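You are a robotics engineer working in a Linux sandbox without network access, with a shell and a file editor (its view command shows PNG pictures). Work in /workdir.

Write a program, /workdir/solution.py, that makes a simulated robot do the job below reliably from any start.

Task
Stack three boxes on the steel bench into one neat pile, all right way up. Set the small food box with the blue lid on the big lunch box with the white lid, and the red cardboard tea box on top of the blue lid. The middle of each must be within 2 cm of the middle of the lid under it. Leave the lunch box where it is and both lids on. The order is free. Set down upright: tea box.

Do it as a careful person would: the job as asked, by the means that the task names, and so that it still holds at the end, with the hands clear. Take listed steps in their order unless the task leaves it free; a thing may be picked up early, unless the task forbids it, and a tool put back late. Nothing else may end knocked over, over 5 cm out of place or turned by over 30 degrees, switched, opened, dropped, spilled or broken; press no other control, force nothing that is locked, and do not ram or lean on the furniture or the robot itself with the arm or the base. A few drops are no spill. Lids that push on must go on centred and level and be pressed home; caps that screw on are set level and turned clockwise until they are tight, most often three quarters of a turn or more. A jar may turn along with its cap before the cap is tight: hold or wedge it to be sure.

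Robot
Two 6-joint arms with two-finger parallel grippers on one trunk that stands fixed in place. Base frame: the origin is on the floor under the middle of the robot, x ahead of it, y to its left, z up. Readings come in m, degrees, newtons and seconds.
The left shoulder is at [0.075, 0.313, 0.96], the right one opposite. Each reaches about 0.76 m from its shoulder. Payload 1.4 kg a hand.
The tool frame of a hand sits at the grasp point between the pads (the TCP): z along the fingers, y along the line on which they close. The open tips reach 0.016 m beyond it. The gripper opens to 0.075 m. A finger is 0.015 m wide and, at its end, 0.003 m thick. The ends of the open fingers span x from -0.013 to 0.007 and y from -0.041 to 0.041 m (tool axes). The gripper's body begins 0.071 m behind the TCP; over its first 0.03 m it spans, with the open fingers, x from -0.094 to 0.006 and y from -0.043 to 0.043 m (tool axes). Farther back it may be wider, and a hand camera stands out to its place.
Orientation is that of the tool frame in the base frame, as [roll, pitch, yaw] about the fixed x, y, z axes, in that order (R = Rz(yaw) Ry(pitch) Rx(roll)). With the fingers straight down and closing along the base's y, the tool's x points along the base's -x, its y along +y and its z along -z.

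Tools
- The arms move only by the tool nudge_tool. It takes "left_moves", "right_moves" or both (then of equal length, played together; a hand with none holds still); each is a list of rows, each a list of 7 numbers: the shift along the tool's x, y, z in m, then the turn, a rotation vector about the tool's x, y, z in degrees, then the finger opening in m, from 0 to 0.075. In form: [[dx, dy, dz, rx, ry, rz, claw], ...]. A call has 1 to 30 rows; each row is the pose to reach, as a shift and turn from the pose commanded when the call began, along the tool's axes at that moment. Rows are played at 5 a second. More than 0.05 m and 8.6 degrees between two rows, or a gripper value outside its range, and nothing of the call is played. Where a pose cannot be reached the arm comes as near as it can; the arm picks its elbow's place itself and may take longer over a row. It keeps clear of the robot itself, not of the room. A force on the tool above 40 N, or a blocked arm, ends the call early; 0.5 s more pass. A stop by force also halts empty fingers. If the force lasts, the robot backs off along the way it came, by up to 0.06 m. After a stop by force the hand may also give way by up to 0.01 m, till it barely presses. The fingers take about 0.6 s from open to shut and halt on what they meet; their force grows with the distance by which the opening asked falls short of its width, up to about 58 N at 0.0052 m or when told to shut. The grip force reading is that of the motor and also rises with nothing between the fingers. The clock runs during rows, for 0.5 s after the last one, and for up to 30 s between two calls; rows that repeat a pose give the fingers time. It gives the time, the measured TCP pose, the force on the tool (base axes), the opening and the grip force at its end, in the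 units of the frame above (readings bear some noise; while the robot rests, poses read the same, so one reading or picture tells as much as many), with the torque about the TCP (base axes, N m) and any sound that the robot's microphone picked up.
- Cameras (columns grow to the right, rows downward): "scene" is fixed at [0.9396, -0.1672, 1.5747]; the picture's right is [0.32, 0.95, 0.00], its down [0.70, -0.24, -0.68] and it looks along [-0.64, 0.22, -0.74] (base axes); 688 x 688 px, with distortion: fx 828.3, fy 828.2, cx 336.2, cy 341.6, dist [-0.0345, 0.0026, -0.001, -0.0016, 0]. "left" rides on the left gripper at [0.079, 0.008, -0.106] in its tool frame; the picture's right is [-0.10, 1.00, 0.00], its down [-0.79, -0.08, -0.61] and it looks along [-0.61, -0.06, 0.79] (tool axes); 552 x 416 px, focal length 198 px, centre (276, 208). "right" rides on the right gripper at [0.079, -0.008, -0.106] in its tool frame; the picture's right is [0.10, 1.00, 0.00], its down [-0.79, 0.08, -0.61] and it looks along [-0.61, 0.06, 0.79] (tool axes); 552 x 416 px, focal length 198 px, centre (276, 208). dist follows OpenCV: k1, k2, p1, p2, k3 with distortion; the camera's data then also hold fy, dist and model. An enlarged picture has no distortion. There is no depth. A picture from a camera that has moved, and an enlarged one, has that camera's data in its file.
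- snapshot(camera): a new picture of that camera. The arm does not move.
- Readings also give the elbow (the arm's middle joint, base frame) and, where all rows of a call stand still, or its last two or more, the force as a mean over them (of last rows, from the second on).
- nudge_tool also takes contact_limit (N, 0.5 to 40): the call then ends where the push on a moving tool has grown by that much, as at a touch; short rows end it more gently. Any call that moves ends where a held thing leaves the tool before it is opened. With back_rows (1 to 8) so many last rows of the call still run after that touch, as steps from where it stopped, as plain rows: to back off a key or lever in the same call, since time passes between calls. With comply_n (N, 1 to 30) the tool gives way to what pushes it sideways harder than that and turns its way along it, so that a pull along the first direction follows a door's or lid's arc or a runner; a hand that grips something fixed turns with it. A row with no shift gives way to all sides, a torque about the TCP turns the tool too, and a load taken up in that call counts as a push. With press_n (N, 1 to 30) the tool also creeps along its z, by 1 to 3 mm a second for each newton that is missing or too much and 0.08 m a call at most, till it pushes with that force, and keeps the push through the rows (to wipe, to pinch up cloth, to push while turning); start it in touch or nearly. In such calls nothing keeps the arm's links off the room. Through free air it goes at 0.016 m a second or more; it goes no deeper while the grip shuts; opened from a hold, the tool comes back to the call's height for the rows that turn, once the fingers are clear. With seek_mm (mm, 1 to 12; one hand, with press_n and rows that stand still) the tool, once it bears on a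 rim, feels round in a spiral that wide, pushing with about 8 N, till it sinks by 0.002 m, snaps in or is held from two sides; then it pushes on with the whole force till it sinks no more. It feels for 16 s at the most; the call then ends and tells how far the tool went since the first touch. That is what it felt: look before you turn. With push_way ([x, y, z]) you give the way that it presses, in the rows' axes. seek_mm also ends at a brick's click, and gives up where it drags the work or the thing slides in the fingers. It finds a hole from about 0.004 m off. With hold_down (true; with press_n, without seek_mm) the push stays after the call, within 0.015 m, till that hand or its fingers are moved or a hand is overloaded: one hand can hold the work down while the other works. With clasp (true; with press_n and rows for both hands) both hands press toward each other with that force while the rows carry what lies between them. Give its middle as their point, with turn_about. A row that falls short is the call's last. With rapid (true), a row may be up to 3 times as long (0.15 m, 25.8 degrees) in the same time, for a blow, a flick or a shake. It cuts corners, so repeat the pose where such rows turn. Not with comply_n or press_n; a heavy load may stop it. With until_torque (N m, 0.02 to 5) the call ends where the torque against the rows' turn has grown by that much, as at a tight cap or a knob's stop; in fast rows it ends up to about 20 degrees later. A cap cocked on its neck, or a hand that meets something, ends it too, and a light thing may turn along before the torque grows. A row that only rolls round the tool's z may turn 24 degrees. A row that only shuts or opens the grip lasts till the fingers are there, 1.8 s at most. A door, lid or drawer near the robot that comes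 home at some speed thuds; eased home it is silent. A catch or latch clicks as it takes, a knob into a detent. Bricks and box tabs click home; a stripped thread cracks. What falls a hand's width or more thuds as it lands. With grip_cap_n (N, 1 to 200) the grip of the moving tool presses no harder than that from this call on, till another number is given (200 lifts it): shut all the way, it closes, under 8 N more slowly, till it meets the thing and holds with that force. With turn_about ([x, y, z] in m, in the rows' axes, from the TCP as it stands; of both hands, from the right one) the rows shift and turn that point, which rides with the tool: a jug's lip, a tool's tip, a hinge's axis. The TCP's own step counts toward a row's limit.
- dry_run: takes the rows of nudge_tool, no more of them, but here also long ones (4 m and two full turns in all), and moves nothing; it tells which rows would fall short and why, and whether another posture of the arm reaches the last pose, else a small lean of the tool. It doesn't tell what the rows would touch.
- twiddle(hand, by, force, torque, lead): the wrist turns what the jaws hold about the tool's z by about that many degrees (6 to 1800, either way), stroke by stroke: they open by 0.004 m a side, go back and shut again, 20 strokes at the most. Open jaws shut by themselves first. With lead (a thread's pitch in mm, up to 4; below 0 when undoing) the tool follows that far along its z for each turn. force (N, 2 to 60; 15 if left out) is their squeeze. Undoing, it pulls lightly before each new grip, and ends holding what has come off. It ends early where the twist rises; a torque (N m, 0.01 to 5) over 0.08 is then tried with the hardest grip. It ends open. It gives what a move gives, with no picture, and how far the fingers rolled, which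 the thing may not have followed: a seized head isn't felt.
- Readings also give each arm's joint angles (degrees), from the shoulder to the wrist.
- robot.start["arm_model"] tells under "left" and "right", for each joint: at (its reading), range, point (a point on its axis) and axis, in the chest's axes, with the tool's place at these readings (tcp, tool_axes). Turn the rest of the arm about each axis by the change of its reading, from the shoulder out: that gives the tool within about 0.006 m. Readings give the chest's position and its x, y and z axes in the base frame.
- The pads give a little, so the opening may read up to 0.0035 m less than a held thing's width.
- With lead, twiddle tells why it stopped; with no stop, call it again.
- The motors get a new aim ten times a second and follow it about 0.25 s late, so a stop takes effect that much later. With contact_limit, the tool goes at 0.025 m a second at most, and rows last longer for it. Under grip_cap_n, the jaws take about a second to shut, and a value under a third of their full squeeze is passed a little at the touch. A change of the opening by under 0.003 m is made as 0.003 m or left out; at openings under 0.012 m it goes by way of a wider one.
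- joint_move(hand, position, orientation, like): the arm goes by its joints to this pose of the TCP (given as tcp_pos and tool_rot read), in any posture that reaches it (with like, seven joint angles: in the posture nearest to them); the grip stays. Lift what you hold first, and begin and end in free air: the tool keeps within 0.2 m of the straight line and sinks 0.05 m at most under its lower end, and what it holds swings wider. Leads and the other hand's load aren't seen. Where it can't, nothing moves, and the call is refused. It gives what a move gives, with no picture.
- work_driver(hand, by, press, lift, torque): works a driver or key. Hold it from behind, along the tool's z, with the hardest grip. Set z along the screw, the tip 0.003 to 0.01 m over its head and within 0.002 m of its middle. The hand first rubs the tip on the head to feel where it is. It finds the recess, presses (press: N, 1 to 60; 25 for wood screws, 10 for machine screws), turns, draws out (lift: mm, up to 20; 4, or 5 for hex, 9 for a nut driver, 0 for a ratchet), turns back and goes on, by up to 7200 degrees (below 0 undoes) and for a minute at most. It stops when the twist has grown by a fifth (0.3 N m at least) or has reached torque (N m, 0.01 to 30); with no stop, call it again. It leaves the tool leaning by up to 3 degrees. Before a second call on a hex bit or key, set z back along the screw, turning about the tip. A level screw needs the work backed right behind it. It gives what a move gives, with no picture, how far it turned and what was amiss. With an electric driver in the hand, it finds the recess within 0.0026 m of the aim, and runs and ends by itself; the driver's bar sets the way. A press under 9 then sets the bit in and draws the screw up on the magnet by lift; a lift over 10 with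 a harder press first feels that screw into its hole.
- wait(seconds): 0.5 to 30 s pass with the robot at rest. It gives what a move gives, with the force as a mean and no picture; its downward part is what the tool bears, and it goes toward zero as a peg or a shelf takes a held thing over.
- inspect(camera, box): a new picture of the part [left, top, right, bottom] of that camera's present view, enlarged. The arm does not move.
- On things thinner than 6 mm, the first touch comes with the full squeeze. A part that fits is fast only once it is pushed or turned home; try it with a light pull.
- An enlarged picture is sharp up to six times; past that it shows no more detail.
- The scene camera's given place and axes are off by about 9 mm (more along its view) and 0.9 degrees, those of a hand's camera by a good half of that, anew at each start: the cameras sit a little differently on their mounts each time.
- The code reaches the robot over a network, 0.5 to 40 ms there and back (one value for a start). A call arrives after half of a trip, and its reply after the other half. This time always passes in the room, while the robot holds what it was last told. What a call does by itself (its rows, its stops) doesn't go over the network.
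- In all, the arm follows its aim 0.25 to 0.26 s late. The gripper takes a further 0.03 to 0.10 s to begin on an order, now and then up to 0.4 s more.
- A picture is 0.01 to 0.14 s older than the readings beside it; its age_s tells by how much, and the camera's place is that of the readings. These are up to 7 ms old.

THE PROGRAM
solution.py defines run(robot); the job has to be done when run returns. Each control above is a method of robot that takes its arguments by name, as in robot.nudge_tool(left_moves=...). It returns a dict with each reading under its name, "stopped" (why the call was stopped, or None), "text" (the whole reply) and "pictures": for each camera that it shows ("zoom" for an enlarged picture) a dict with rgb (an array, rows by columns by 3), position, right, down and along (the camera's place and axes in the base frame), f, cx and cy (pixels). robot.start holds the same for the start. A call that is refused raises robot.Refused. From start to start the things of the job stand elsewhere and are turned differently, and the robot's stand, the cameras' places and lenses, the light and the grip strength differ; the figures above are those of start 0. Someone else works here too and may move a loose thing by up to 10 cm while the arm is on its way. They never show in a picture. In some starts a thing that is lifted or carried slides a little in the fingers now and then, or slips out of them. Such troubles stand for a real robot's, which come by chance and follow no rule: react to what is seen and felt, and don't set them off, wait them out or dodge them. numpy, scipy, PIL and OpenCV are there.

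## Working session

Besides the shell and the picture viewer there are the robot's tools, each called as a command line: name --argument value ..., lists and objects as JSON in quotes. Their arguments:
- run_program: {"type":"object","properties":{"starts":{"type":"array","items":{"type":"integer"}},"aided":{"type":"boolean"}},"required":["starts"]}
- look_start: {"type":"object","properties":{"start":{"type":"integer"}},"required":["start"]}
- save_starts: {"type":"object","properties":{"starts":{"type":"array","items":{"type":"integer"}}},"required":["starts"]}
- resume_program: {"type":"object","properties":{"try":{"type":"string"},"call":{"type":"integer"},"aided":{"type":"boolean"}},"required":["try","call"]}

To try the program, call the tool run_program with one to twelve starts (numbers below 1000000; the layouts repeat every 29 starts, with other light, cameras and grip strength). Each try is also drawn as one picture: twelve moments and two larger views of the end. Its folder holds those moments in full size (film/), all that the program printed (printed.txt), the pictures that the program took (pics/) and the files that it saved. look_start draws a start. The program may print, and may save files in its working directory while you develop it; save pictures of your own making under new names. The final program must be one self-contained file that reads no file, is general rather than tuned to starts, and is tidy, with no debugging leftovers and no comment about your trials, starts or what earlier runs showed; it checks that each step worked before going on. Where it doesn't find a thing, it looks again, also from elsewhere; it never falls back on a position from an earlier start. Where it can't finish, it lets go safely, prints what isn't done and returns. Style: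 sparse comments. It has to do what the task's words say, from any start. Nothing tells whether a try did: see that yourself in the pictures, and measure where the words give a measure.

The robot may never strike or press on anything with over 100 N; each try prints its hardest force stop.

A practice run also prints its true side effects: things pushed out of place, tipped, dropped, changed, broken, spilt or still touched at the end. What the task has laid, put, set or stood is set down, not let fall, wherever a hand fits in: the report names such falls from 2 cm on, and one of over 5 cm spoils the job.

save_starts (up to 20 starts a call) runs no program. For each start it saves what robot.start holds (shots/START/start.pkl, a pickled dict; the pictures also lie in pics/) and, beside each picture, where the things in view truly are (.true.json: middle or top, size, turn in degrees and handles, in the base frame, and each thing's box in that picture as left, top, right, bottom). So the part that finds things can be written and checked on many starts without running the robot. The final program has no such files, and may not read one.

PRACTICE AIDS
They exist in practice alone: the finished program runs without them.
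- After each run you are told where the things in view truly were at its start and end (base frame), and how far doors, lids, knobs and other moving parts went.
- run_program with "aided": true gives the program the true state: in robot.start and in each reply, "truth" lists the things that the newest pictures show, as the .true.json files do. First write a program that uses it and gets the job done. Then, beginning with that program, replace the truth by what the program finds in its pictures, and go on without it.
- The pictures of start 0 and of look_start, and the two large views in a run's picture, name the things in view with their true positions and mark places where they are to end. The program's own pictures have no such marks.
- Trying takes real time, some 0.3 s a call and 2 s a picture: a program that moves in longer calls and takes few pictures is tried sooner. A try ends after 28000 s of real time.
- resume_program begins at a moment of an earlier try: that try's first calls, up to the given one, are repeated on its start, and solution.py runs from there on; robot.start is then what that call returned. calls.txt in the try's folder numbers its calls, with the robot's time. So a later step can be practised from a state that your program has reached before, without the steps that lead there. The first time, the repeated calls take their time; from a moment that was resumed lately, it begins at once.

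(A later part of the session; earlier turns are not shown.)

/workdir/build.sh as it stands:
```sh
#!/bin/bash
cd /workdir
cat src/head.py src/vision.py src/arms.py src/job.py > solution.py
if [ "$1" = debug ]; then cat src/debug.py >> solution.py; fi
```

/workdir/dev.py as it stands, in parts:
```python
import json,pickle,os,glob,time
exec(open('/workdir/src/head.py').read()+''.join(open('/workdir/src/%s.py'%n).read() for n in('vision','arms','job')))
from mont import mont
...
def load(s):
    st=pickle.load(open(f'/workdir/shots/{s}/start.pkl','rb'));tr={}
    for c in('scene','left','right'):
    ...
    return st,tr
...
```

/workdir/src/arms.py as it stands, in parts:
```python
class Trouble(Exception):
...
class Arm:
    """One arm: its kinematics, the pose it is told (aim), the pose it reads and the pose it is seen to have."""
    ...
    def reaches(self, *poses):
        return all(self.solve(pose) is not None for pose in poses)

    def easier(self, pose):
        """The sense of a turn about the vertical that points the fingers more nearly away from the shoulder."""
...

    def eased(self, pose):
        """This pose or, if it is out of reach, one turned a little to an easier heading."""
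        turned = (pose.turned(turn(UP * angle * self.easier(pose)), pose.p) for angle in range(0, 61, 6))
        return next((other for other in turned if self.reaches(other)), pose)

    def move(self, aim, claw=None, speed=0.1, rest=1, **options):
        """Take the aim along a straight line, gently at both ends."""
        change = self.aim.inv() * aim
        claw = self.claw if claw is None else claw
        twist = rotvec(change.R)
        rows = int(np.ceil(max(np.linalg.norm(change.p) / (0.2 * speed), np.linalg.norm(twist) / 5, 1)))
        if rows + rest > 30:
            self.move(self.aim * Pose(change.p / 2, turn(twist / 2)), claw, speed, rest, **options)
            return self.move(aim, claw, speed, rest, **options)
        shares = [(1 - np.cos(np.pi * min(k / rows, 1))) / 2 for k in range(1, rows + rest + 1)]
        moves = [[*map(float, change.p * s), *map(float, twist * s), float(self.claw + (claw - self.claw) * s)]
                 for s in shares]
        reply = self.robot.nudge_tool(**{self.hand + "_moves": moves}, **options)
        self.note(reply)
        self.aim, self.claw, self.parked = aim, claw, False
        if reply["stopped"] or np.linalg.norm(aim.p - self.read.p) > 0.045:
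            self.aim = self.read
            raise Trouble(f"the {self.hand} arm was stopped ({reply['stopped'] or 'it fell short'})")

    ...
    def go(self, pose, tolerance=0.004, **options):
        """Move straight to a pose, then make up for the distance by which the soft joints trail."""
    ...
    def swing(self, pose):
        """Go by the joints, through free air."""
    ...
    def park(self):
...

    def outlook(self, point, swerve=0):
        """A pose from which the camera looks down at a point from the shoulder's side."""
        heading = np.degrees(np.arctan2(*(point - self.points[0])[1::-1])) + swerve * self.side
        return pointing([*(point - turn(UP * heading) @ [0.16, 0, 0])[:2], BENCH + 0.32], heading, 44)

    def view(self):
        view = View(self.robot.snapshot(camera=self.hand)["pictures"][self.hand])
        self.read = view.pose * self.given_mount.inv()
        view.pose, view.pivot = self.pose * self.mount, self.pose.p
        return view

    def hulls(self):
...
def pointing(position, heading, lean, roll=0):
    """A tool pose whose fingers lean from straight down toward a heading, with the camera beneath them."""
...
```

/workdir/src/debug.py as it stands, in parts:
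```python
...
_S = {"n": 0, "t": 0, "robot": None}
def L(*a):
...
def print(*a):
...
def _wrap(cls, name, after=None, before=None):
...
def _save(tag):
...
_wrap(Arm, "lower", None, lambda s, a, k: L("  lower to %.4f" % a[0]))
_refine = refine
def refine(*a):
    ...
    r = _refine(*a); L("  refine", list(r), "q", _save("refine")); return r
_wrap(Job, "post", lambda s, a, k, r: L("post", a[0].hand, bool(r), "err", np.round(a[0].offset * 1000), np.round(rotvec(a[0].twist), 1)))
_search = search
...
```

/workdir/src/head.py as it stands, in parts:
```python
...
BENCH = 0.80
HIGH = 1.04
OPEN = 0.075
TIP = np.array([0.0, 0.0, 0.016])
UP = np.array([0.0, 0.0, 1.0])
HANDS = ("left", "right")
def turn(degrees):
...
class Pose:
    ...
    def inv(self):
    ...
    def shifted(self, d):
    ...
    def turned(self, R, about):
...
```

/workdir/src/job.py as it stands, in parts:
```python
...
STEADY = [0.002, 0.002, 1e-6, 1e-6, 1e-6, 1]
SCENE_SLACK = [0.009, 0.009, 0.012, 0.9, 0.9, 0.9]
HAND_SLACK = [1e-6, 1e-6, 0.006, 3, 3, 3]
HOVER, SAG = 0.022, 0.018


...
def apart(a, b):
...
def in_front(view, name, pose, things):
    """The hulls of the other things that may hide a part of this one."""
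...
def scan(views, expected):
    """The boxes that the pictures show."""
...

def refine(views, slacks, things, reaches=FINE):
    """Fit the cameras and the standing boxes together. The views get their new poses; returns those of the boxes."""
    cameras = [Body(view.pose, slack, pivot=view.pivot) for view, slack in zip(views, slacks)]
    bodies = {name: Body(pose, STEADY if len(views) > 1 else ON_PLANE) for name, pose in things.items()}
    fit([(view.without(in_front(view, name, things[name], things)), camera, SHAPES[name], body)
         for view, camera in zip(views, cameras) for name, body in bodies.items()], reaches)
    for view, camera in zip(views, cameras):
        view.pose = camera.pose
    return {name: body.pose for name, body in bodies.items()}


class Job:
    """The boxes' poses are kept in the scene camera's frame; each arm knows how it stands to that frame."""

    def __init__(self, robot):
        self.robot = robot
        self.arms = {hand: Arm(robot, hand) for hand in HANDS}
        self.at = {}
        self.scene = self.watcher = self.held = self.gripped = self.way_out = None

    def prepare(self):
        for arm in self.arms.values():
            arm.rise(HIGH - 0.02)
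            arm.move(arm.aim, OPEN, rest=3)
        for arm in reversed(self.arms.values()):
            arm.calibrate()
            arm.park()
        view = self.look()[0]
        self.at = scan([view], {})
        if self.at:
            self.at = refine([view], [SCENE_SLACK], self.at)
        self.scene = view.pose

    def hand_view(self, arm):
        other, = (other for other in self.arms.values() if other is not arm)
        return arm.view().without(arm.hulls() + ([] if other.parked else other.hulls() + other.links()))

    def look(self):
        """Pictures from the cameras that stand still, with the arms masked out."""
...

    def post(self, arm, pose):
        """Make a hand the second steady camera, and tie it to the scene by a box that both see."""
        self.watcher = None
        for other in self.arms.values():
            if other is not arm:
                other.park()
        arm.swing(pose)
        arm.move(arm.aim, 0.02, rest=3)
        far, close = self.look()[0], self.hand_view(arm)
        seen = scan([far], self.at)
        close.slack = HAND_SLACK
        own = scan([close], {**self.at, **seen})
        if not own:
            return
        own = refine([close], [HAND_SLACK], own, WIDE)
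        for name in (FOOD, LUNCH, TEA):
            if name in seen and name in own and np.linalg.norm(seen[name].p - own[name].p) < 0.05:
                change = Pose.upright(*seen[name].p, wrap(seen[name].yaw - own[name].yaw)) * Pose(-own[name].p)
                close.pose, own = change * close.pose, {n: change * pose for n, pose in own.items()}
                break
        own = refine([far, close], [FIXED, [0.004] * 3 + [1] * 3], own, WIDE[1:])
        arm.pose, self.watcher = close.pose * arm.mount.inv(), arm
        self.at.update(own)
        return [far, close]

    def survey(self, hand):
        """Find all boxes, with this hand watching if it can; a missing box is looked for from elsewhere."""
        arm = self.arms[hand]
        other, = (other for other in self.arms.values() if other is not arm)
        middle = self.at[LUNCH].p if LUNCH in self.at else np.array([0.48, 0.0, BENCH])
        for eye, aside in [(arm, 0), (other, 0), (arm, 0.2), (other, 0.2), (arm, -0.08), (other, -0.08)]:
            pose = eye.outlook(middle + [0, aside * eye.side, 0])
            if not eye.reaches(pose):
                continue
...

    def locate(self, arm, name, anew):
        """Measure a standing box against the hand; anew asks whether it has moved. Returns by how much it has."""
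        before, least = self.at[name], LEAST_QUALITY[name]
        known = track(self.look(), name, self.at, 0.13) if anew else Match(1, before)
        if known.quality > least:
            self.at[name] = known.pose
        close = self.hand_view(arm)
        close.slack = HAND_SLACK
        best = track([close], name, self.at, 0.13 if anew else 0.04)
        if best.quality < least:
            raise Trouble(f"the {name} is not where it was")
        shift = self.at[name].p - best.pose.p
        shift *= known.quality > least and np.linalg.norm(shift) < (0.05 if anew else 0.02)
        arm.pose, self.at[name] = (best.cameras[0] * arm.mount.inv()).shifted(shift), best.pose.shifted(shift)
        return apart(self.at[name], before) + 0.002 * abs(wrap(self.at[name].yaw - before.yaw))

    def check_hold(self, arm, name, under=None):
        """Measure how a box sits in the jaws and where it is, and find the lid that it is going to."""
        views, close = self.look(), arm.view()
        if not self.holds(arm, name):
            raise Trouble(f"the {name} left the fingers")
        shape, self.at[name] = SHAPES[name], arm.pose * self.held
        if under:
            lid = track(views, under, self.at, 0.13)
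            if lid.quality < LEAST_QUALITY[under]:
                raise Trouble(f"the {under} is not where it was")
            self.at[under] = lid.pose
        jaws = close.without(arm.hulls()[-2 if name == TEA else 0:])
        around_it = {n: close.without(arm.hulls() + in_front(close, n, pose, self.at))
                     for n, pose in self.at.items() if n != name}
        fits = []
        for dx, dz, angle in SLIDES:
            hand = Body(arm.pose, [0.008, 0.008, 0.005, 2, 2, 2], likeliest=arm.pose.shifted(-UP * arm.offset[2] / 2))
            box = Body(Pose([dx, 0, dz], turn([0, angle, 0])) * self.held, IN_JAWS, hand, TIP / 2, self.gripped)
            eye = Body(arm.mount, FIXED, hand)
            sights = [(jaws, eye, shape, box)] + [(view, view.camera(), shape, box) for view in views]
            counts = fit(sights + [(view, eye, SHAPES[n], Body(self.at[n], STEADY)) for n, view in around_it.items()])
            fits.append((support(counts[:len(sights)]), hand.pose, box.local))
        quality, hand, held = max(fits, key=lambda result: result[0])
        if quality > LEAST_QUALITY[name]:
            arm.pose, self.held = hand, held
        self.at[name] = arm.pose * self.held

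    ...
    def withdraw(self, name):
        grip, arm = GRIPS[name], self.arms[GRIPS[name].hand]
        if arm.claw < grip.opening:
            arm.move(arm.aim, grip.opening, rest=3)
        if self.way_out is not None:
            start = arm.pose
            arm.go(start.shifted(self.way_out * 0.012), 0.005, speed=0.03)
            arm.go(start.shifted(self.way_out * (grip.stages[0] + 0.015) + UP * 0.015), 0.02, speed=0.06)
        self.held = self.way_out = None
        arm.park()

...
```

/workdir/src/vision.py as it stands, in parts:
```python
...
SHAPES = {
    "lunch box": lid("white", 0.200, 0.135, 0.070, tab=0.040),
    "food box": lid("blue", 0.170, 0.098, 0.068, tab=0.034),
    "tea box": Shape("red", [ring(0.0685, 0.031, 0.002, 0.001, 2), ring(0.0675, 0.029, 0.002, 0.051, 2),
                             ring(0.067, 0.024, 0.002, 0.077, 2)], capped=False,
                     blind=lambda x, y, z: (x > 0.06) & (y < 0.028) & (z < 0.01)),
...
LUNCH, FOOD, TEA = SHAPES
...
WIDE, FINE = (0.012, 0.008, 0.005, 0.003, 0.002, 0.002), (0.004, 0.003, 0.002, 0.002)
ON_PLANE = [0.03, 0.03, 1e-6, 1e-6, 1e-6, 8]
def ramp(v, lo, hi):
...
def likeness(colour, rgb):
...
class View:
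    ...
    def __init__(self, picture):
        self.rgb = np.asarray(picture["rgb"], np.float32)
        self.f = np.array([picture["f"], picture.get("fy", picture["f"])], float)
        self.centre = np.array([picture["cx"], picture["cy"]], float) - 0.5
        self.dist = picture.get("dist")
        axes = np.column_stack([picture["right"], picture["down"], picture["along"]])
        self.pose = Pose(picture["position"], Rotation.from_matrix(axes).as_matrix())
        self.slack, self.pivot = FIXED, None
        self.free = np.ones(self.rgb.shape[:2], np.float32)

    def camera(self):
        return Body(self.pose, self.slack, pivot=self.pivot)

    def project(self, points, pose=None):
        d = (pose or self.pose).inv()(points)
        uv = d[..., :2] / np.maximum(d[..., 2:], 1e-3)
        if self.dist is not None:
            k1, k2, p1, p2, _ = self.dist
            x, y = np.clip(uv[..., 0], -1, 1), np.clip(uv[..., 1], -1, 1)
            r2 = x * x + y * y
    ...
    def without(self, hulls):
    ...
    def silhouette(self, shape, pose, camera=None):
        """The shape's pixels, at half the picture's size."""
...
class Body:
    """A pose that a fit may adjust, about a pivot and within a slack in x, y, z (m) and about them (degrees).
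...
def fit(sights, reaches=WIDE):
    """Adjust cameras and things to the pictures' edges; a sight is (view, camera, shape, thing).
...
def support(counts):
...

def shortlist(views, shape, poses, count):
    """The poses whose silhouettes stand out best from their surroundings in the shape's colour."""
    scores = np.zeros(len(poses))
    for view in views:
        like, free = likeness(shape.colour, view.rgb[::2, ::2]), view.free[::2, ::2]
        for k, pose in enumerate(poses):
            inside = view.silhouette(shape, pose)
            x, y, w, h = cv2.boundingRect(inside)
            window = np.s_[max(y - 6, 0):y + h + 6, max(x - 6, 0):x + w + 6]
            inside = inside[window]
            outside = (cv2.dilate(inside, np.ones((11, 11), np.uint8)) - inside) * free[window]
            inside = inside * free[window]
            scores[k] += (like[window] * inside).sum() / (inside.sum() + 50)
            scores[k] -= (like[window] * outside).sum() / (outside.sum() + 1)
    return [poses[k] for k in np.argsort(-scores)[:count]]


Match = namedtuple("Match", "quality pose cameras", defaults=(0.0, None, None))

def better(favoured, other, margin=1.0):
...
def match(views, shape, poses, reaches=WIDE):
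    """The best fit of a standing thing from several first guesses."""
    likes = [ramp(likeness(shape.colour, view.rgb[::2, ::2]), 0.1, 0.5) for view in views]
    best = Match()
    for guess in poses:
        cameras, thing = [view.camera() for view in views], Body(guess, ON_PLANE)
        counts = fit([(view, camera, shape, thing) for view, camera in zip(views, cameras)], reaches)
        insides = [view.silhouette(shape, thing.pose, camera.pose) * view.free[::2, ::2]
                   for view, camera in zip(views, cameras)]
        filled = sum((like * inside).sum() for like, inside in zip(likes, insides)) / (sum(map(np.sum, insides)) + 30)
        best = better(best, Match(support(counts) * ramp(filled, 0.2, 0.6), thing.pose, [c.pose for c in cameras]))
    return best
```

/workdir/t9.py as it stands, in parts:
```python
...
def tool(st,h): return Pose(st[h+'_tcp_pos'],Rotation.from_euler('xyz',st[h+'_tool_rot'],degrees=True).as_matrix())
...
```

View /workdir/v/a.jpg

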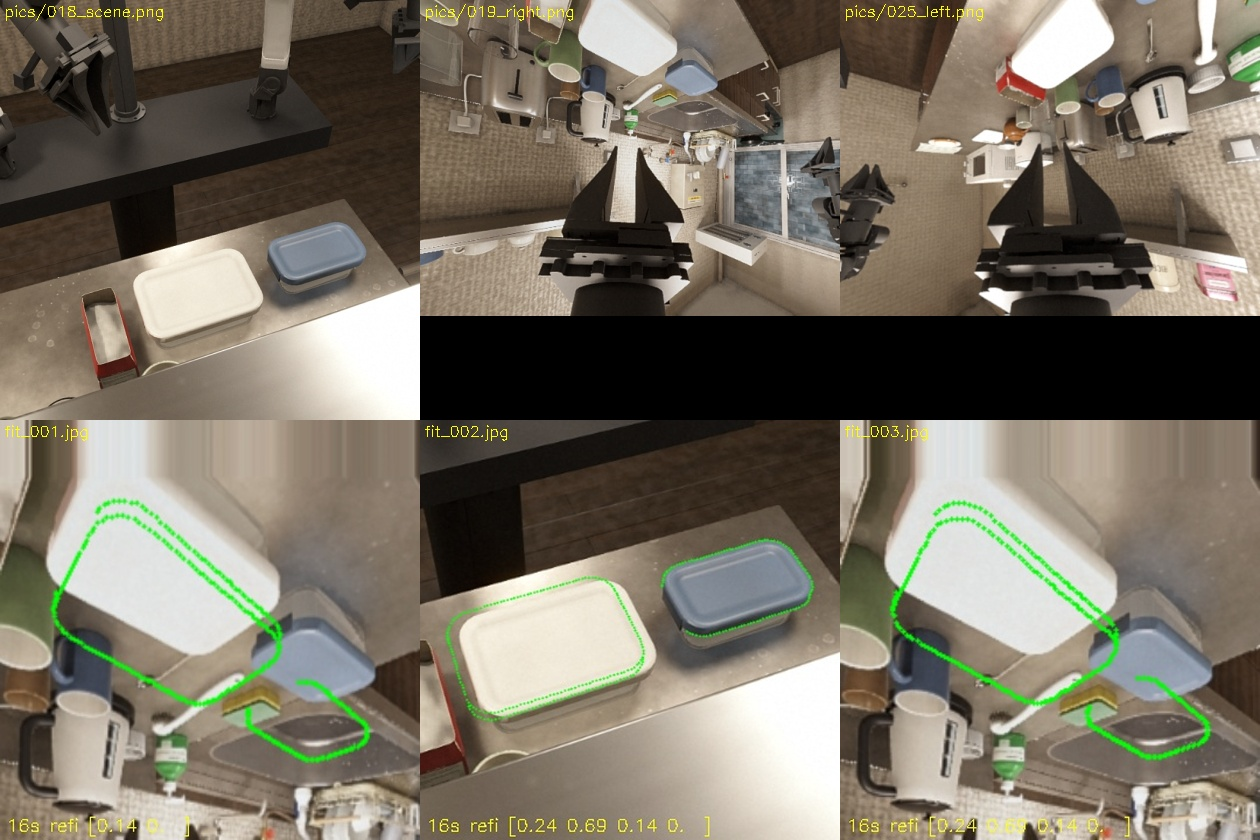

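```bash
cd /workdir && python - <<'E'
import re
p='src/vision.py'; s=open(p).read()
old=s[s.index('def shortlist('):s.index('Match = namedtuple')]
new='''def contrast(view, shape, pose):
    """How well the silhouette stands out from its surroundings in the shape's colour."""
    inside = view.silhouette(shape, pose)
    x, y, w, h = cv2.boundingRect(inside)
    window = np.s_[max(y - 6, 0):y + h + 6, max(x - 6, 0):x + w + 6]
    like, free, inside = view.likes[shape.colour][window], view.free[::2, ::2][window], inside[window]
    outside = (cv2.dilate(inside, np.ones((11, 11), np.uint8)) - inside) * free
    inside = inside * free
    return (like * inside).sum() / (inside.sum() + 50) - (like * outside).sum() / (outside.sum() + 1)


def shortlist(views, shape, poses, count):
    return sorted(poses, key=lambda pose: -sum(contrast(view, shape, pose) for view in views))[:count]


'''
s=s.replace(old,new)
s=s.replace('''        self.free = np.ones(self.rgb.shape[:2], np.float32)

    def camera(self):
        return Body(self.pose, self.slack, pivot=self.pivot)
''','''        self.free = np.ones(self.rgb.shape[:2], np.float32)
        self.likes = {shape.colour: likeness(shape.colour, self.rgb[::2, ::2]) for shape in SHAPES.values()}

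    def camera(self):
        return Body(self.pose, self.slack, pivot=self.pivot)

    def at(self, pose):
        view = copy.copy(self)
        view.pose = pose
        return view
''')
s=s.replace("likes = [ramp(likeness(shape.colour, view.rgb[::2, ::2]), 0.1, 0.5) for view in views]","likes = [ramp(view.likes[shape.colour], 0.1, 0.5) for view in views]")
open(p,'w').write(s)

p='src/job.py'; s=open(p).read()
old=s[s.index('def refine('):s.index('class Job:')]
new='''def unhidden(view, things):
    """For each box, the view with the others that stand in front of it masked out."""
    return {name: view.without(in_front(view, name, pose, things)) for name, pose in things.items()}


def refine(view, camera, things, slack, reaches):
    """Fit a camera and the standing boxes together. Returns how well they fit, and the boxes' poses."""
    bodies = {name: Body(pose, slack) for name, pose in things.items()}
    counts = fit([(masked, camera, SHAPES[name], bodies[name])
                  for name, masked in unhidden(view.at(camera.pose), things).items()], reaches)
    return support(counts), {name: body.pose for name, body in bodies.items()}


def align(view, things):
    """The pose of a hand's camera at which known boxes fit its picture best."""
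    def standing_out(guess):
        return sum(contrast(masked, SHAPES[n], things[n]) for n, masked in unhidden(view.at(guess), things).items())

    guesses = [view.pose * Pose([0, 0, 0], turn([a, b, 0])) for a in range(-12, 13, 2) for b in range(-10, 11, 2)]
    best = Match()
    for guess in [view.pose] + sorted(guesses, key=standing_out)[-10:]:
        camera = Body(guess, WATCHER_SLACK, likeliest=view.pose)
        refine(view, camera, things, STEADY, WIDE[:3])
        best = better(best, Match(refine(view, camera, things, STEADY, WIDE[2:])[0], camera.pose))
    return best


'''
s=s.replace(old,new)
s=s.replace('''HAND_SLACK = [1e-6, 1e-6, 0.006, 3, 3, 3]
''','''HAND_SLACK = [1e-6, 1e-6, 0.006, 3, 3, 3]
WATCHER_SLACK = [0.015, 0.015, 0.01, 3, 3, 3]
''')
s=s.replace('''        self.at = scan([view], {})
        if self.at:
            self.at = refine([view], [SCENE_SLACK], self.at)
        self.scene = view.pose
''','''        self.at, camera = scan([view], {}), Body(view.pose, SCENE_SLACK)
        if self.at:
            self.at = refine(view, camera, self.at, ON_PLANE, FINE)[1]
        self.scene = camera.pose
''')
old=s[s.index('    def post(self'):s.index('    def locate(self')]
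new='''    def post(self, arm, pose):
        """Make a hand the second steady camera, and tie it to the scene by the boxes that both see."""
        self.watcher = None
        self.other(arm).park()
        arm.swing(pose)
        arm.move(arm.aim, 0.02, rest=3)
        far, close = self.look()[0], self.hand_view(arm)
        self.at.update(scan([far], self.at))
        camera = align(close, self.at) if self.at else Match()
        if camera.quality < 0.3:
            close.slack = HAND_SLACK
            self.at.update(scan([close], self.at))
            return None
        arm.pose, self.watcher = camera.pose * arm.mount.inv(), arm
        return [far, close.at(camera.pose)]

    def survey(self, hand):
        """Find all boxes, with this hand watching if it can; a missing box is looked for from elsewhere."""
        arm, other = self.arms[hand], self.other(self.arms[hand])
        for eye, aside in [(arm, 0), (other, 0), (arm, 0.2), (other, 0.2), (arm, -0.08), (other, -0.08)]:
            middle = self.at[LUNCH].p if LUNCH in self.at else np.array([0.48, 0.0, BENCH])
            pose = eye.outlook(middle + [0, aside * eye.side, 0])
            if pose is None:
                continue
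            views = self.look() if self.watcher is eye and apart(pose, eye.pose) < 0.06 else self.post(eye, pose)
            found = scan(views, self.at) if views else {}
            self.at.update(found)
            if len(found) == len(SHAPES):
                self.at = found
                return
        raise Trouble("not all three boxes are to be seen standing upright")

'''
s=s.replace(old,new)
s=s.replace('''    def hand_view(self, arm):
        other, = (other for other in self.arms.values() if other is not arm)
''','''    def other(self, arm):
        return self.arms["left" if arm.hand == "right" else "right"]

    def hand_view(self, arm):
        other = self.other(arm)
''')
s=s.replace('''        around_it = {n: close.without(arm.hulls() + in_front(close, n, pose, self.at))
                     for n, pose in self.at.items() if n != name}
''','''        around_it = {n: view for n, view in unhidden(close.without(arm.hulls()), self.at).items() if n != name}
''')
s=s.replace('''            arm.go(start.shifted(self.way_out * (grip.stages[0] + 0.015) + UP * 0.015), 0.02, speed=0.06)
''','''            clear = start.shifted(self.way_out * (grip.stages[0] + 0.015) + UP * 0.015)
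            arm.go(arm.levelled(clear) if name == TEA else clear, 0.02, speed=0.06)
''')
open(p,'w').write(s)

p='src/arms.py'; s=open(p).read()
old=s[s.index('    def outlook('):s.index('    def view(self)')]
new='''    def outlook(self, point):
        """A pose from which the camera looks down at a point from the shoulder's side, past the fingers; or None."""
        heading = np.degrees(np.arctan2(*(point - self.points[0])[1::-1]))
        camera = np.append((point - turn(UP * heading) @ [0.29, 0, 0])[:2], BENCH + 0.33)
        tools = (pointing(camera, heading + 20 * self.side, lean) for lean in range(28, 53, 4))
        return self.first_reached(tool.shifted(-tool.R @ self.mount.p) for tool in tools)

'''
s=s.replace(old,new)
old=s[s.index('    def eased('):s.index('    def move(self')]
new='''    def first_reached(self, poses):
        return next((pose for pose in poses if self.reaches(pose)), None)

    def eased(self, pose):
        """This pose or, if it is out of reach, one turned a little to an easier heading."""
        return self.first_reached(pose.turned(turn(UP * angle * self.easier(pose)), pose.p)
                                  for angle in range(0, 61, 6)) or pose

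    def levelled(self, pose):
        """This pose or, if it is out of reach, one with the fingers raised in their own planes."""
        raised = (pose * Pose([0, 0, 0], turn([0, -angle, 0])) for angle in range(0, 31, 5))
        return next((other for other in raised if self.reaches(other.shifted(UP * SAG))), pose)

'''
s=s.replace(old,new)
open(p,'w').write(s)

p='src/job.py'; s=open(p).read()
s=s.replace("HOVER, SAG = 0.022, 0.018","HOVER = 0.022")
open(p,'w').write(s)
p='src/head.py'; s=open(p).read()
s=s.replace("OPEN = 0.075\n","OPEN = 0.075\nSAG = 0.018\n")
open(p,'w').write(s)

p='src/debug.py'; s=open(p).read()
old=s[s.index('_refine = refine'):s.index('_wrap(Job, "post"')]
new='''_align = align
def align(*a):
    _S.pop("best", None); t0 = time.process_time()
    r = _align(*a); L("  align q %.2f" % r.quality, _save("align"), "%.1fs" % (time.process_time() - t0)); return r
'''
s=s.replace(old,new)
open(p,'w').write(s)
E
cat dev.py; cat > t15.py <<'E'
from dev import *
class R: pass
r=R(); r.start=load(0)
print(pointing([0,0,0],0,40).R[:,2], (pointing([0,0,0],0,40)*Pose([0,0,0],turn([0,-10,0]))).R[:,2])
for h in HANDS:
    a=Arm(r,h)
    for x in (0.36,0.44,0.49,0.54,0.62):
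        out=[]
        for y in (-0.26,-0.16,-0.06,-0.01,0.04,0.14,0.24):
            p=a.outlook(np.array([x,y,0.8]))
            out.append("None" if p is None else "%3.0f z%.2f"%(180-p.tilt,p.p[2]))
        print(h,x,out)
E
python t15.py
```

```text
import json,pickle,os,glob,time
exec(open('/workdir/src/head.py').read()+''.join(open('/workdir/src/%s.py'%n).read() for n in('vision','arms','job')))
from mont import mont
np.set_printoptions(precision=4,suppress=True,linewidth=170)
STARTS=[s for s in range(200) if os.path.exists(f'/workdir/shots/{s}/start.pkl')]
def load(s):
    st=pickle.load(open(f'/workdir/shots/{s}/start.pkl','rb'));tr={}
    for c in('scene','left','right'):
        for t in json.load(open(f'/workdir/shots/{s}/pics/000_{c}.true.json'))['things']:
            if t['name'] in('food box','lunch box','tea box'): tr[t['name'].split()[0]]=Pose.upright(*t['centre'][:2],0.8,t['yaw'])
    return st,tr
def pic(path):
    d={k:(np.array(v) if isinstance(v,list) else v) for k,v in json.load(open(path[:-4]+'.json')).items()}
    d['rgb']=cv2.imread(path)[...,::-1];return d
def draw(view,cam,things,k=2,crop=True):
    im=cv2.resize(view.rgb[...,::-1].astype(np.uint8),None,fx=k,fy=k,interpolation=cv2.INTER_CUBIC);U=[]
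    for sh,p in things:
        u=(view.project(p(sh.outline(p.inv()(cam.p),0.003)[0]),cam)+0.5)*k-0.5;U.append(u)
        for x,y in u: cv2.circle(im,(int(round(x)),int(round(y))),1,(0,255,0),-1)
    if crop:
        U=np.vstack(U);c=(U.min(0)+U.max(0))/2;h=(U.max(0)-U.min(0)).max()/2+15*k
        im=cv2.getRectSubPix(im,(int(2*h),int(2*h)),tuple(map(float,c)))
    return im
[ 0.6428  0.     -0.766 ] [ 0.766   0.     -0.6428]Traceback (most recent call last):
  File "/workdir/t15.py", line 6, in <module>
    a=Arm(r,h)
  File "<string>", line 459, in __init__
TypeError: tuple indices must be integers or slices, not str
```

```bash
cd /workdir && sed -i 's/r.start=load(0)/r.start=load(0)[0]/' t15.py && python t15.py
```

```text
[ 0.6428  0.     -0.766 ] [ 0.766   0.     -0.6428]
left 0.36 [' 28 z1.07', ' 28 z1.07', ' 28 z1.07', ' 28 z1.07', ' 28 z1.07', ' 28 z1.07', ' 28 z1.07']
left 0.44 [' 44 z1.11', ' 28 z1.07', ' 28 z1.07', ' 28 z1.07', ' 28 z1.07', ' 28 z1.07', ' 28 z1.07']
left 0.49 [' 52 z1.13', ' 28 z1.07', ' 28 z1.07', ' 28 z1.07', ' 28 z1.07', ' 28 z1.07', ' 28 z1.07']
left 0.54 ['None', ' 40 z1.10', ' 28 z1.07', ' 28 z1.07', ' 28 z1.07', ' 28 z1.07', ' 28 z1.07']
left 0.62 ['None', 'None', ' 40 z1.10', ' 28 z1.07', ' 28 z1.07', ' 28 z1.07', ' 28 z1.07']
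right 0.36 [' 28 z1.07', ' 28 z1.07', ' 28 z1.07', ' 28 z1.07', ' 28 z1.07', ' 28 z1.07', ' 28 z1.07']
right 0.44 [' 28 z1.07', ' 28 z1.07', ' 28 z1.07', ' 28 z1.07', ' 28 z1.07', ' 28 z1.07', ' 36 z1.09']
right 0.49 [' 28 z1.07', ' 28 z1.07', ' 28 z1.07', ' 28 z1.07', ' 28 z1.07', ' 28 z1.07', ' 48 z1.12']
right 0.54 [' 28 z1.07', ' 28 z1.07', ' 28 z1.07', ' 28 z1.07', ' 28 z1.07', ' 32 z1.08', 'None']
right 0.62 [' 28 z1.07', ' 28 z1.07', ' 28 z1.07', ' 28 z1.07', ' 36 z1.09', ' 52 z1.13', 'None']
```

```bash
cd /workdir && ./build.sh debug && python -c "import solution"
```

```text
(no output)
```

run_program --starts '[0,4,6,7]' --aided true

```text
start 0: the program ran to its end; ended at 136 s after 93 calls; force stops 0; side effects: none; picture: runs/016_start0/film.png
truly, at the start (base frame, m): food box middle [0.48, 0.22, 0.83], turned -90.0 degrees; lid middle [0.49, -0.01, 0.861], turned -90.0 degrees; tea box middle [0.509, -0.169, 0.839], turned 0.0 degrees; lid middle [0.48, 0.22, 0.859], turned -90.0 degrees; lunch box middle [0.49, -0.01, 0.831], turned -90.0 degrees; mug middle [0.65, -0.125, 0.847], turned -70.0 degrees
truly, at the end (base frame, m): food box middle [0.48, 0.22, 0.83], turned -90.0 degrees; lid middle [0.49, -0.01, 0.861], turned -90.0 degrees; tea box middle [0.509, -0.169, 0.839], turned 0.0 degrees; lid middle [0.48, 0.22, 0.859], turned -90.0 degrees
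Not done: too many attempts failed.

start 4: the program ran to its end; ended at 133 s after 124 calls; force stops 0; side effects: none; picture: runs/016_start4/film.png
truly, at the start (base frame, m): food box middle [0.48, 0.22, 0.83], turned -90.0 degrees; lid middle [0.49, -0.01, 0.861], turned -90.0 degrees; tea box middle [0.491, -0.295, 0.839], turned 0.0 degrees; lid middle [0.48, 0.22, 0.859], turned -90.0 degrees; handleless tea cup middle [0.635, -0.335, 0.839], turned -90.0 degrees; tumbler middle [0.65, -0.25, 0.846], turned -90.0 degrees; lunch box middle [0.49, -0.01, 0.831], turned -90.0 degrees; mug middle [0.65, -0.125, 0.847], turned -70.0 degrees; teapot lid middle [0.67, -0.458, 0.903], turned 80.0 degrees; teapot middle [0.67, -0.46, 0.847], turned 80.0 degrees; toaster browning dial middle [0.747, -0.24, 0.838], turned to 100.0 degrees (shut 0.0, open 250.0); toaster cancel button middle [0.75, -0.18, 0.838], slid to -0.0 (shut 0.0, open 0.002); top bench unit drawer middle [0.647, -0.022, 0.688], slid to 0.0 (shut 0.0, open 0.605); mug middle [0.71, -0.01, 0.847], turned -120.0 degrees
truly, at the end (base frame, m): food box middle [0.495, -0.006, 0.896], turned -88.0 degrees; lid middle [0.49, -0.01, 0.861], turned -90.0 degrees; tea box middle [0.494, -0.008, 0.973], turned 92.0 degrees; lid middle [0.495, -0.006, 0.925], turned -88.0 degrees
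truly, parts that move: toaster browning dial turns from 0 (shut) to 250 (open) degrees: 100 at the start, 100 to 100 on the way, 100 at the end; toaster cancel button slides from 0 (shut) to 2 (open) mm: -0 at the start, -0 to -0 on the way, -0 at the end; top bench unit drawer slides from 0 (shut) to 605 (open) mm: 0 at the start, 0 to 0 on the way, 0 at the end; kettle switch turns from 0 (shut) to 14 (open) degrees: 0 at the start, 0 to 0 on the way, 0 at the end; second bench unit drawer slides from 0 (shut) to 605 (open) mm: 0 at the start, 0 to 0 on the way, 0 at the end; toaster lever slides from 0 (shut) to 76 (open) mm: -0 at the start, -0 to -0 on the way, -0 at the end
Trying again: the fingers missed the food box.
Trying again: the right arm was stopped (it fell short).
Done: the three boxes are stacked.

start 6: the program ran to its end; ended at 122 s after 118 calls; force stops 0; side effects: none; picture: runs/016_start6/film.png
truly, at the start (base frame, m): food box middle [0.48, 0.22, 0.83], turned -90.0 degrees; lid middle [0.49, -0.01, 0.861], turned -90.0 degrees; tea box middle [0.426, -0.291, 0.839], turned 0.0 degrees; lid middle [0.48, 0.22, 0.859], turned -90.0 degrees; handleless tea cup middle [0.635, -0.335, 0.839], turned -90.0 degrees; lunch box middle [0.49, -0.01, 0.831], turned -90.0 degrees; tumbler middle [0.65, -0.25, 0.846], turned -90.0 degrees; mug middle [0.65, -0.125, 0.847], turned -70.0 degrees; teapot lid middle [0.67, -0.458, 0.903], turned 80.0 degrees; teapot middle [0.67, -0.46, 0.847], turned 80.0 degrees; toaster browning dial middle [0.747, -0.24, 0.838], turned to 100.0 degrees (shut 0.0, open 250.0)
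truly, at the end (base frame, m): food box middle [0.489, -0.011, 0.896], turned -88.0 degrees; lid middle [0.49, -0.01, 0.861], turned -90.0 degrees; tea box middle [0.488, -0.005, 0.973], turned 87.0 degrees; lid middle [0.489, -0.011, 0.925], turned -88.0 degrees
truly, parts that move: toaster browning dial turns from 0 (shut) to 250 (open) degrees: 100 at the start, 100 to 100 on the way, 100 at the end; toaster cancel button slides from 0 (shut) to 2 (open) mm: -0 at the start, -0 to -0 on the way, -0 at the end; top bench unit drawer slides from 0 (shut) to 605 (open) mm: 0 at the start, 0 to 0 on the way, 0 at the end; kettle switch turns from 0 (shut) to 14 (open) degrees: 0 at the start, 0 to 0 on the way, 0 at the end; second bench unit drawer slides from 0 (shut) to 605 (open) mm: 0 at the start, 0 to 0 on the way, 0 at the end
Done: the three boxes are stacked.

start 7: the program ran to its end; ended at 123 s after 105 calls; force stops 0; side effects: none; picture: runs/016_start7/film.png
truly, at the start (base frame, m): food box middle [0.48, 0.22, 0.83], turned -90.0 degrees; lid middle [0.49, -0.01, 0.861], turned -90.0 degrees; tea box middle [0.479, -0.185, 0.839], turned 0.0 degrees; lid middle [0.48, 0.22, 0.859], turned -90.0 degrees; handleless tea cup middle [0.635, -0.335, 0.839], turned -90.0 degrees; tumbler middle [0.65, -0.25, 0.846], turned -90.0 degrees; lunch box middle [0.49, -0.01, 0.831], turned -90.0 degrees; mug middle [0.65, -0.125, 0.847], turned -70.0 degrees; teapot lid middle [0.67, -0.458, 0.903], turned 80.0 degrees; teapot middle [0.67, -0.46, 0.847], turned 80.0 degrees; toaster browning dial middle [0.747, -0.24, 0.838], turned to 100.0 degrees (shut 0.0, open 250.0); toaster cancel button middle [0.75, -0.18, 0.838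], slid to -0.0 (shut 0.0, open 0.002); top bench unit drawer middle [0.647, -0.022, 0.688], slid to 0.0 (shut 0.0, open 0.605); mug middle [0.71, -0.01, 0.847], turned -120.0 degrees
truly, at the end (base frame, m): food box middle [0.49, -0.011, 0.896], turned -89.0 degrees; lid middle [0.49, -0.01, 0.861], turned -90.0 degrees; tea box middle [0.489, -0.006, 0.973], turned 90.0 degrees; lid middle [0.49, -0.011, 0.925], turned -89.0 degrees
truly, parts that move: toaster browning dial turns from 0 (shut) to 250 (open) degrees: 100 at the start, 100 to 100 on the way, 100 at the end; toaster cancel button slides from 0 (shut) to 2 (open) mm: -0 at the start, -0 to -0 on the way, -0 at the end; top bench unit drawer slides from 0 (shut) to 605 (open) mm: 0 at the start, 0 to 0 on the way, 0 at the end; second bench unit drawer slides from 0 (shut) to 605 (open) mm: 0 at the start, 0 to 0 on the way, 0 at the end; toaster lever slides from 0 (shut) to 76 (open) mm: -0 at the start, -0 to -0 on the way, -0 at the end; kettle switch turns from 0 (shut) to 14 (open) degrees: 0 at the start, 0 to 0 on the way, 0 at the end
Done: the three boxes are stacked.
```

```bash
cd /workdir; ./lg 016_start0 0 60 all | head -50; echo ------; W=200 ./lg 016_start4 | grep -v " true " | head -70
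```

```text
 4.7 calibrate right [6.8 1.4 -0.1] [0.57 0.71]
 8.8 calibrate left [-1.7 -2. 5.3] [0.7 0.7]
 10.6 search lunch q 0.66 [0.495 -0.028 0.8 ] y90.8
 10.6 search food q 0.64 [0.483 0.2 0.8 ] y90.8
 10.6 search tea q 0.32 [0.51 -0.185 0.8 ] y-1.1
 16.4 track lunch q 0.71 [0.49 -0.025 0.8 ] y90.8
 16.4 track food q 0.68 [0.476 0.205 0.8 ] y91.0
 16.4 track tea q 0.29 [0.506 -0.183 0.8 ] y-1.2
 16.4 search tea q 0.30 [0.506 -0.185 0.8 ] y2.2
 16.4 align q 0.72 [0.92 0.87 0.24] #0 0.5s
 16.4 post right True err [-13. -3. 10.] [-1.6 -5.2 1.9]
 16.4 track lunch q 0.80 [0.488 -0.024 0.8 ] y90.7
 16.4 track food q 0.81 [0.476 0.205 0.8 ] y90.7
 16.4 track tea q 0.20 [0.506 -0.183 0.8 ] y-1.4
 16.4 search tea q 0.20 [0.506 -0.183 0.8 ] y178.6
 24.5 track lunch q 0.69 [0.49 -0.025 0.8 ] y90.8
 24.5 track food q 0.67 [0.476 0.205 0.8 ] y91.0
 24.5 track tea q 0.29 [0.506 -0.183 0.8 ] y-1.3
 24.5 search tea q 0.30 [0.506 -0.185 0.8 ] y2.2
 24.5 align q 0.89 [0.9 0.91 0.65] #1 0.4s
 24.5 post left True err [-7. -18. -1.] [-0.4 -0.1 2.2]
 24.5 track lunch q 0.79 [0.488 -0.025 0.8 ] y90.5
 24.5 track food q 0.84 [0.476 0.205 0.8 ] y90.5
 24.5 track tea q 0.38 [0.506 -0.18 0.8 ] y0.9
 24.5 search tea q 0.34 [0.506 -0.183 0.8 ] y4.1
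 24.5 survey lunc [0.488 -0.025 0.8 ] y90.5 | food [0.476 0.205 0.8 ] y90.5 | tea [0.506 -0.18 0.8 ] y0.9 offsets inf inf RELERR [-2. -0. 0.] tilt 0/0 RELERR [1. 3. -0.] 
 24.5 true food [0.48, 0.22, 0.83] y-90.0 | tea [0.509, -0.169, 0.839] y0.0 | lunc [0.49, -0.01, 0.831] y-90.0 t0
 32.0 track lunch q 0.71 [0.49 -0.025 0.8 ] y90.9
 32.0 track food q 0.68 [0.476 0.205 0.8 ] y91.1
 32.0 track tea q 0.29 [0.506 -0.183 0.8 ] y-1.2
 32.0 search tea q 0.30 [0.506 -0.185 0.8 ] y2.2
 32.0 align q 0.71 [0.93 0.88 0.2 ] #2 0.5s
 32.0 post right True err [-13. -3. 7.] [-1.5 -5.5 2. ]
 32.0 track lunch q 0.82 [0.488 -0.024 0.8 ] y90.5
 32.0 track food q 0.82 [0.476 0.205 0.8 ] y90.6
 32.0 track tea q 0.19 [0.506 -0.183 0.8 ] y-1.2
 32.0 search tea q 0.19 [0.506 -0.183 0.8 ] y-1.3
 39.7 track lunch q 0.70 [0.489 -0.025 0.8 ] y91.0
 39.7 track food q 0.67 [0.476 0.205 0.8 ] y91.0
 39.7 track tea q 0.28 [0.506 -0.183 0.8 ] y-1.2
 39.7 search tea q 0.30 [0.506 -0.185 0.8 ] y2.1
 39.7 align q 0.91 [0.9 0.91 0.65] #3 0.5s
 39.7 post left True err [-8. -16. -2.] [-0.2 -0.3 2.1]
 39.7 track lunch q 0.82 [0.488 -0.025 0.8 ] y90.6
 39.7 track food q 0.83 [0.476 0.205 0.8 ] y90.3
 39.7 track tea q 0.42 [0.506 -0.181 0.8 ] y0.1
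 39.7 survey lunc [0.488 -0.025 0.8 ] y90.6 | food [0.476 0.205 0.8 ] y90.3 | tea [0.506 -0.181 0.8 ] y0.1 offsets inf inf RELERR [-2. -0. 0.] tilt 0/0 RELERR [2. 3. -0.]
 39.7 true food [0.48, 0.22, 0.83] y-90.0 | tea [0.509, -0.169, 0.839] y0.0 | lunc [0.49, -0.01, 0.831] y-90.0 t0
 46.2 track lunch q 0.71 [0.49 -0.025 0.8 ] y90.9
 46.2 track food q 0.67 [0.476 0.205 0.8 ] y91.0
------
 3.3 TEXT right hand out of reach, approached as far as the arm can: row 7 (row 7: joint 4 at its end (1 is at the shoulder); short by 0.009 m and 0.0 degrees)
 6.8 calibrate right [2.1 -1.5 4. ] [0.55 0.7 ]
 11.0 calibrate left [-0.9 1.3 -1.8] [0.7 0.69]
 18.5 align q 0.82 [0.92 0.84 0.45] #0 0.5s
 18.5 post right True err [-25. -12. -5.] [1.4 1.9 -1.8]
 18.5 survey lunc [0.469 -0.018 0.8 ] y90.1 | food [0.458 0.213 0.8 ] y89.8 | tea [0.472 -0.304 0.8 ] y-178.9 offsets inf inf RELERR [-1. 2. -0.] tilt 0/0 RELERR [3. -3. 0.] tilt 0/0
 18.5 plan food dip 16 heading 52
 22.7 locate food q [0.48 0.84] #2 [0.459 0.213 0.8 ] y-90.2 off 0 err [-20. -4. -3.] [-0.9 1.1 -2.6]
 25.9 locate food q [0.8] #3 [0.459 0.213 0.8 ] y-90.1 off 0 err [-14. -2. -5.] [-0.1 0.7 -1.9]
 26.9 locate food q [0.81] #4 [0.459 0.213 0.8 ] y-89.8 off 0 err [-11. -3. -7.] [0.1 0.5 -1.7]
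 41.3 PRINT Trying again: the fingers missed the food.
 41.3 survey lunc [0.469 -0.019 0.8 ] y90.1 | food [0.472 0.212 0.8 ] y-93.1 | tea [0.472 -0.304 0.8 ] y-179.3 offsets inf inf RELERR [-1. 2. -0.] tilt 0/0 RELERR [3. -3. 0.] tilt 0/0
 41.3 plan food dip 12 heading 52
 44.7 locate food q [0.51 0.81] #6 [0.472 0.212 0.8 ] y-93.3 off 1 err [-19. -3. -4.] [-0.9 0.8 -2.8]
 47.9 locate food q [0.81] #7 [0.472 0.212 0.8 ] y-94.0 off 1 err [-19. -7. -4.] [-0.7 0.5 -2.4]
 48.9 locate food q [0.79] #8 [0.472 0.212 0.8 ] y-93.5 off 1 err [-20. -5. -4.] [-0.6 0.5 -2.6]
 54.6 picked food w 0.0168 q [-12. 36. 0. 146. -74. 37. 73.]
 56.0 held food q [0.57 0.69 0.72 0.81 0. ] #11 w 0.0162 drot [3.9 -0.1 2.2] dp [-1. 1. 3.] => [0.477 0.215 0.829] y-93.7 t8.4 err [-17. -7. -6.] 
 61.8 held food q [0.75 0.77 0.66 0.89 0.32] #14 w 0.0162 drot [2.7 -0.3 2.5] dp [-3. -0. 7.] => [0.463 -0.007 0.908] y-90.5 t11.4 err [-19. -6. -12.] RELERR [-1. 1. -0.] tilt 11/12
 73.8 set down food [0.469 -0.019 0.866] y90.2 tool [0.414 -0.017 0.93 ] y-128.0 t100.5 q [33. 24. 0. 141. -66. 84. 89.]
 86.1 align q 0.79 [0.88 0.79 0.53] #15 0.5s
 86.1 post left True err [-26. -4. -5.] [-0.2 1.1 -0.5]
 86.1 survey lunc [0.469 -0.018 0.8 ] y90.0 | food [0.474 -0.02 0.866] y-90.8 | tea [0.472 -0.304 0.8 ] y-179.1 offsets 5 inf RELERR [0. 1. -0.] tilt 0/0 RELERR [2. -2. 0.] tilt 0/0
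 86.1 plan tea dip 40 heading 0
 90.1 locate tea q [0.7 0.54] #17 [0.473 -0.304 0.8 ] y2.7 off 4 err [-18. -8. -14.] [1.8 2.3 -2. ]
 91.8 locate tea q [0.8] #18 [0.473 -0.304 0.8 ] y6.0 off 7 err [-16. -13. -12.] [1.5 3. -1.1]
 94.0 locate tea q [0.8] #19 [0.473 -0.304 0.8 ] y8.2 off 4 err [-19. -16. -11.] [2. 3.1 -1.3]
 100.6 picked tea w 0.0663 q [-3. 10. 0. 140. -22. 80. -5.]
 103.1 held tea q [0.69 0.65 0.43 0.7 0.01] #22 w 0.066 drot [5. 0.6 0.8] dp [-2. 1. -3.] => [0.466 -0.297 0.831] y2.6 t6.4 err [-21. -2. -0.] 
 111.9 held tea q [0.79 0.5 0.2 0. 0.22] #25 w 0.066 drot [3.7 3.8 0.3] dp [-2. 1. -1.] => [0.478 -0.033 0.975] y85.3 t5.0 err [-17. -12. 5.] RELERR [1. -2. 11.] tilt 5/5
 116.5 held tea q [0.68 0.41 0.43 0. 0.05] #28 w 0.0657 drot [1.4 4.2 1.1] dp [-1. 0. -2.] => [0.47 -0.022 0.944] y89.7 t3.4 err [-19. -12. -4.] RELERR [-0. 6. 4.] tilt 3/4
 123.1 set down tea [0.475 -0.024 0.934] y-87.3 tool [0.474 -0.046 0.983] y-90.7 t125.7 q [18. 44. 0. 53. 65. 32. -64.]
 127.2 TEXT right hand out of reach, approached as far as the arm can: row 5 (row 5: joint 4 at its end (1 is at the shoulder); short by 0.009 m and 0.0 degrees)
 128.1 TEXT right hand out of reach, approached as far as the arm can: row 2 (row 2: joint 4 at its end (1 is at the shoulder); short by 0.007 m and 0.0 degrees)
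 128.1 PRINT Trying again: the right arm was stopped (it fell short).
 128.1 survey lunc [0.47 -0.017 0.8 ] y90.2 | food [0.475 -0.022 0.866] y-86.9 | tea [0.476 -0.02 0.934] y92.4 offsets 7 3 RELERR [0. -9. -0.] tilt 0/0 RELERR [2. 5. 0.] tilt 0/0
 128.1 PRINT Done: the threees are stacked.
```

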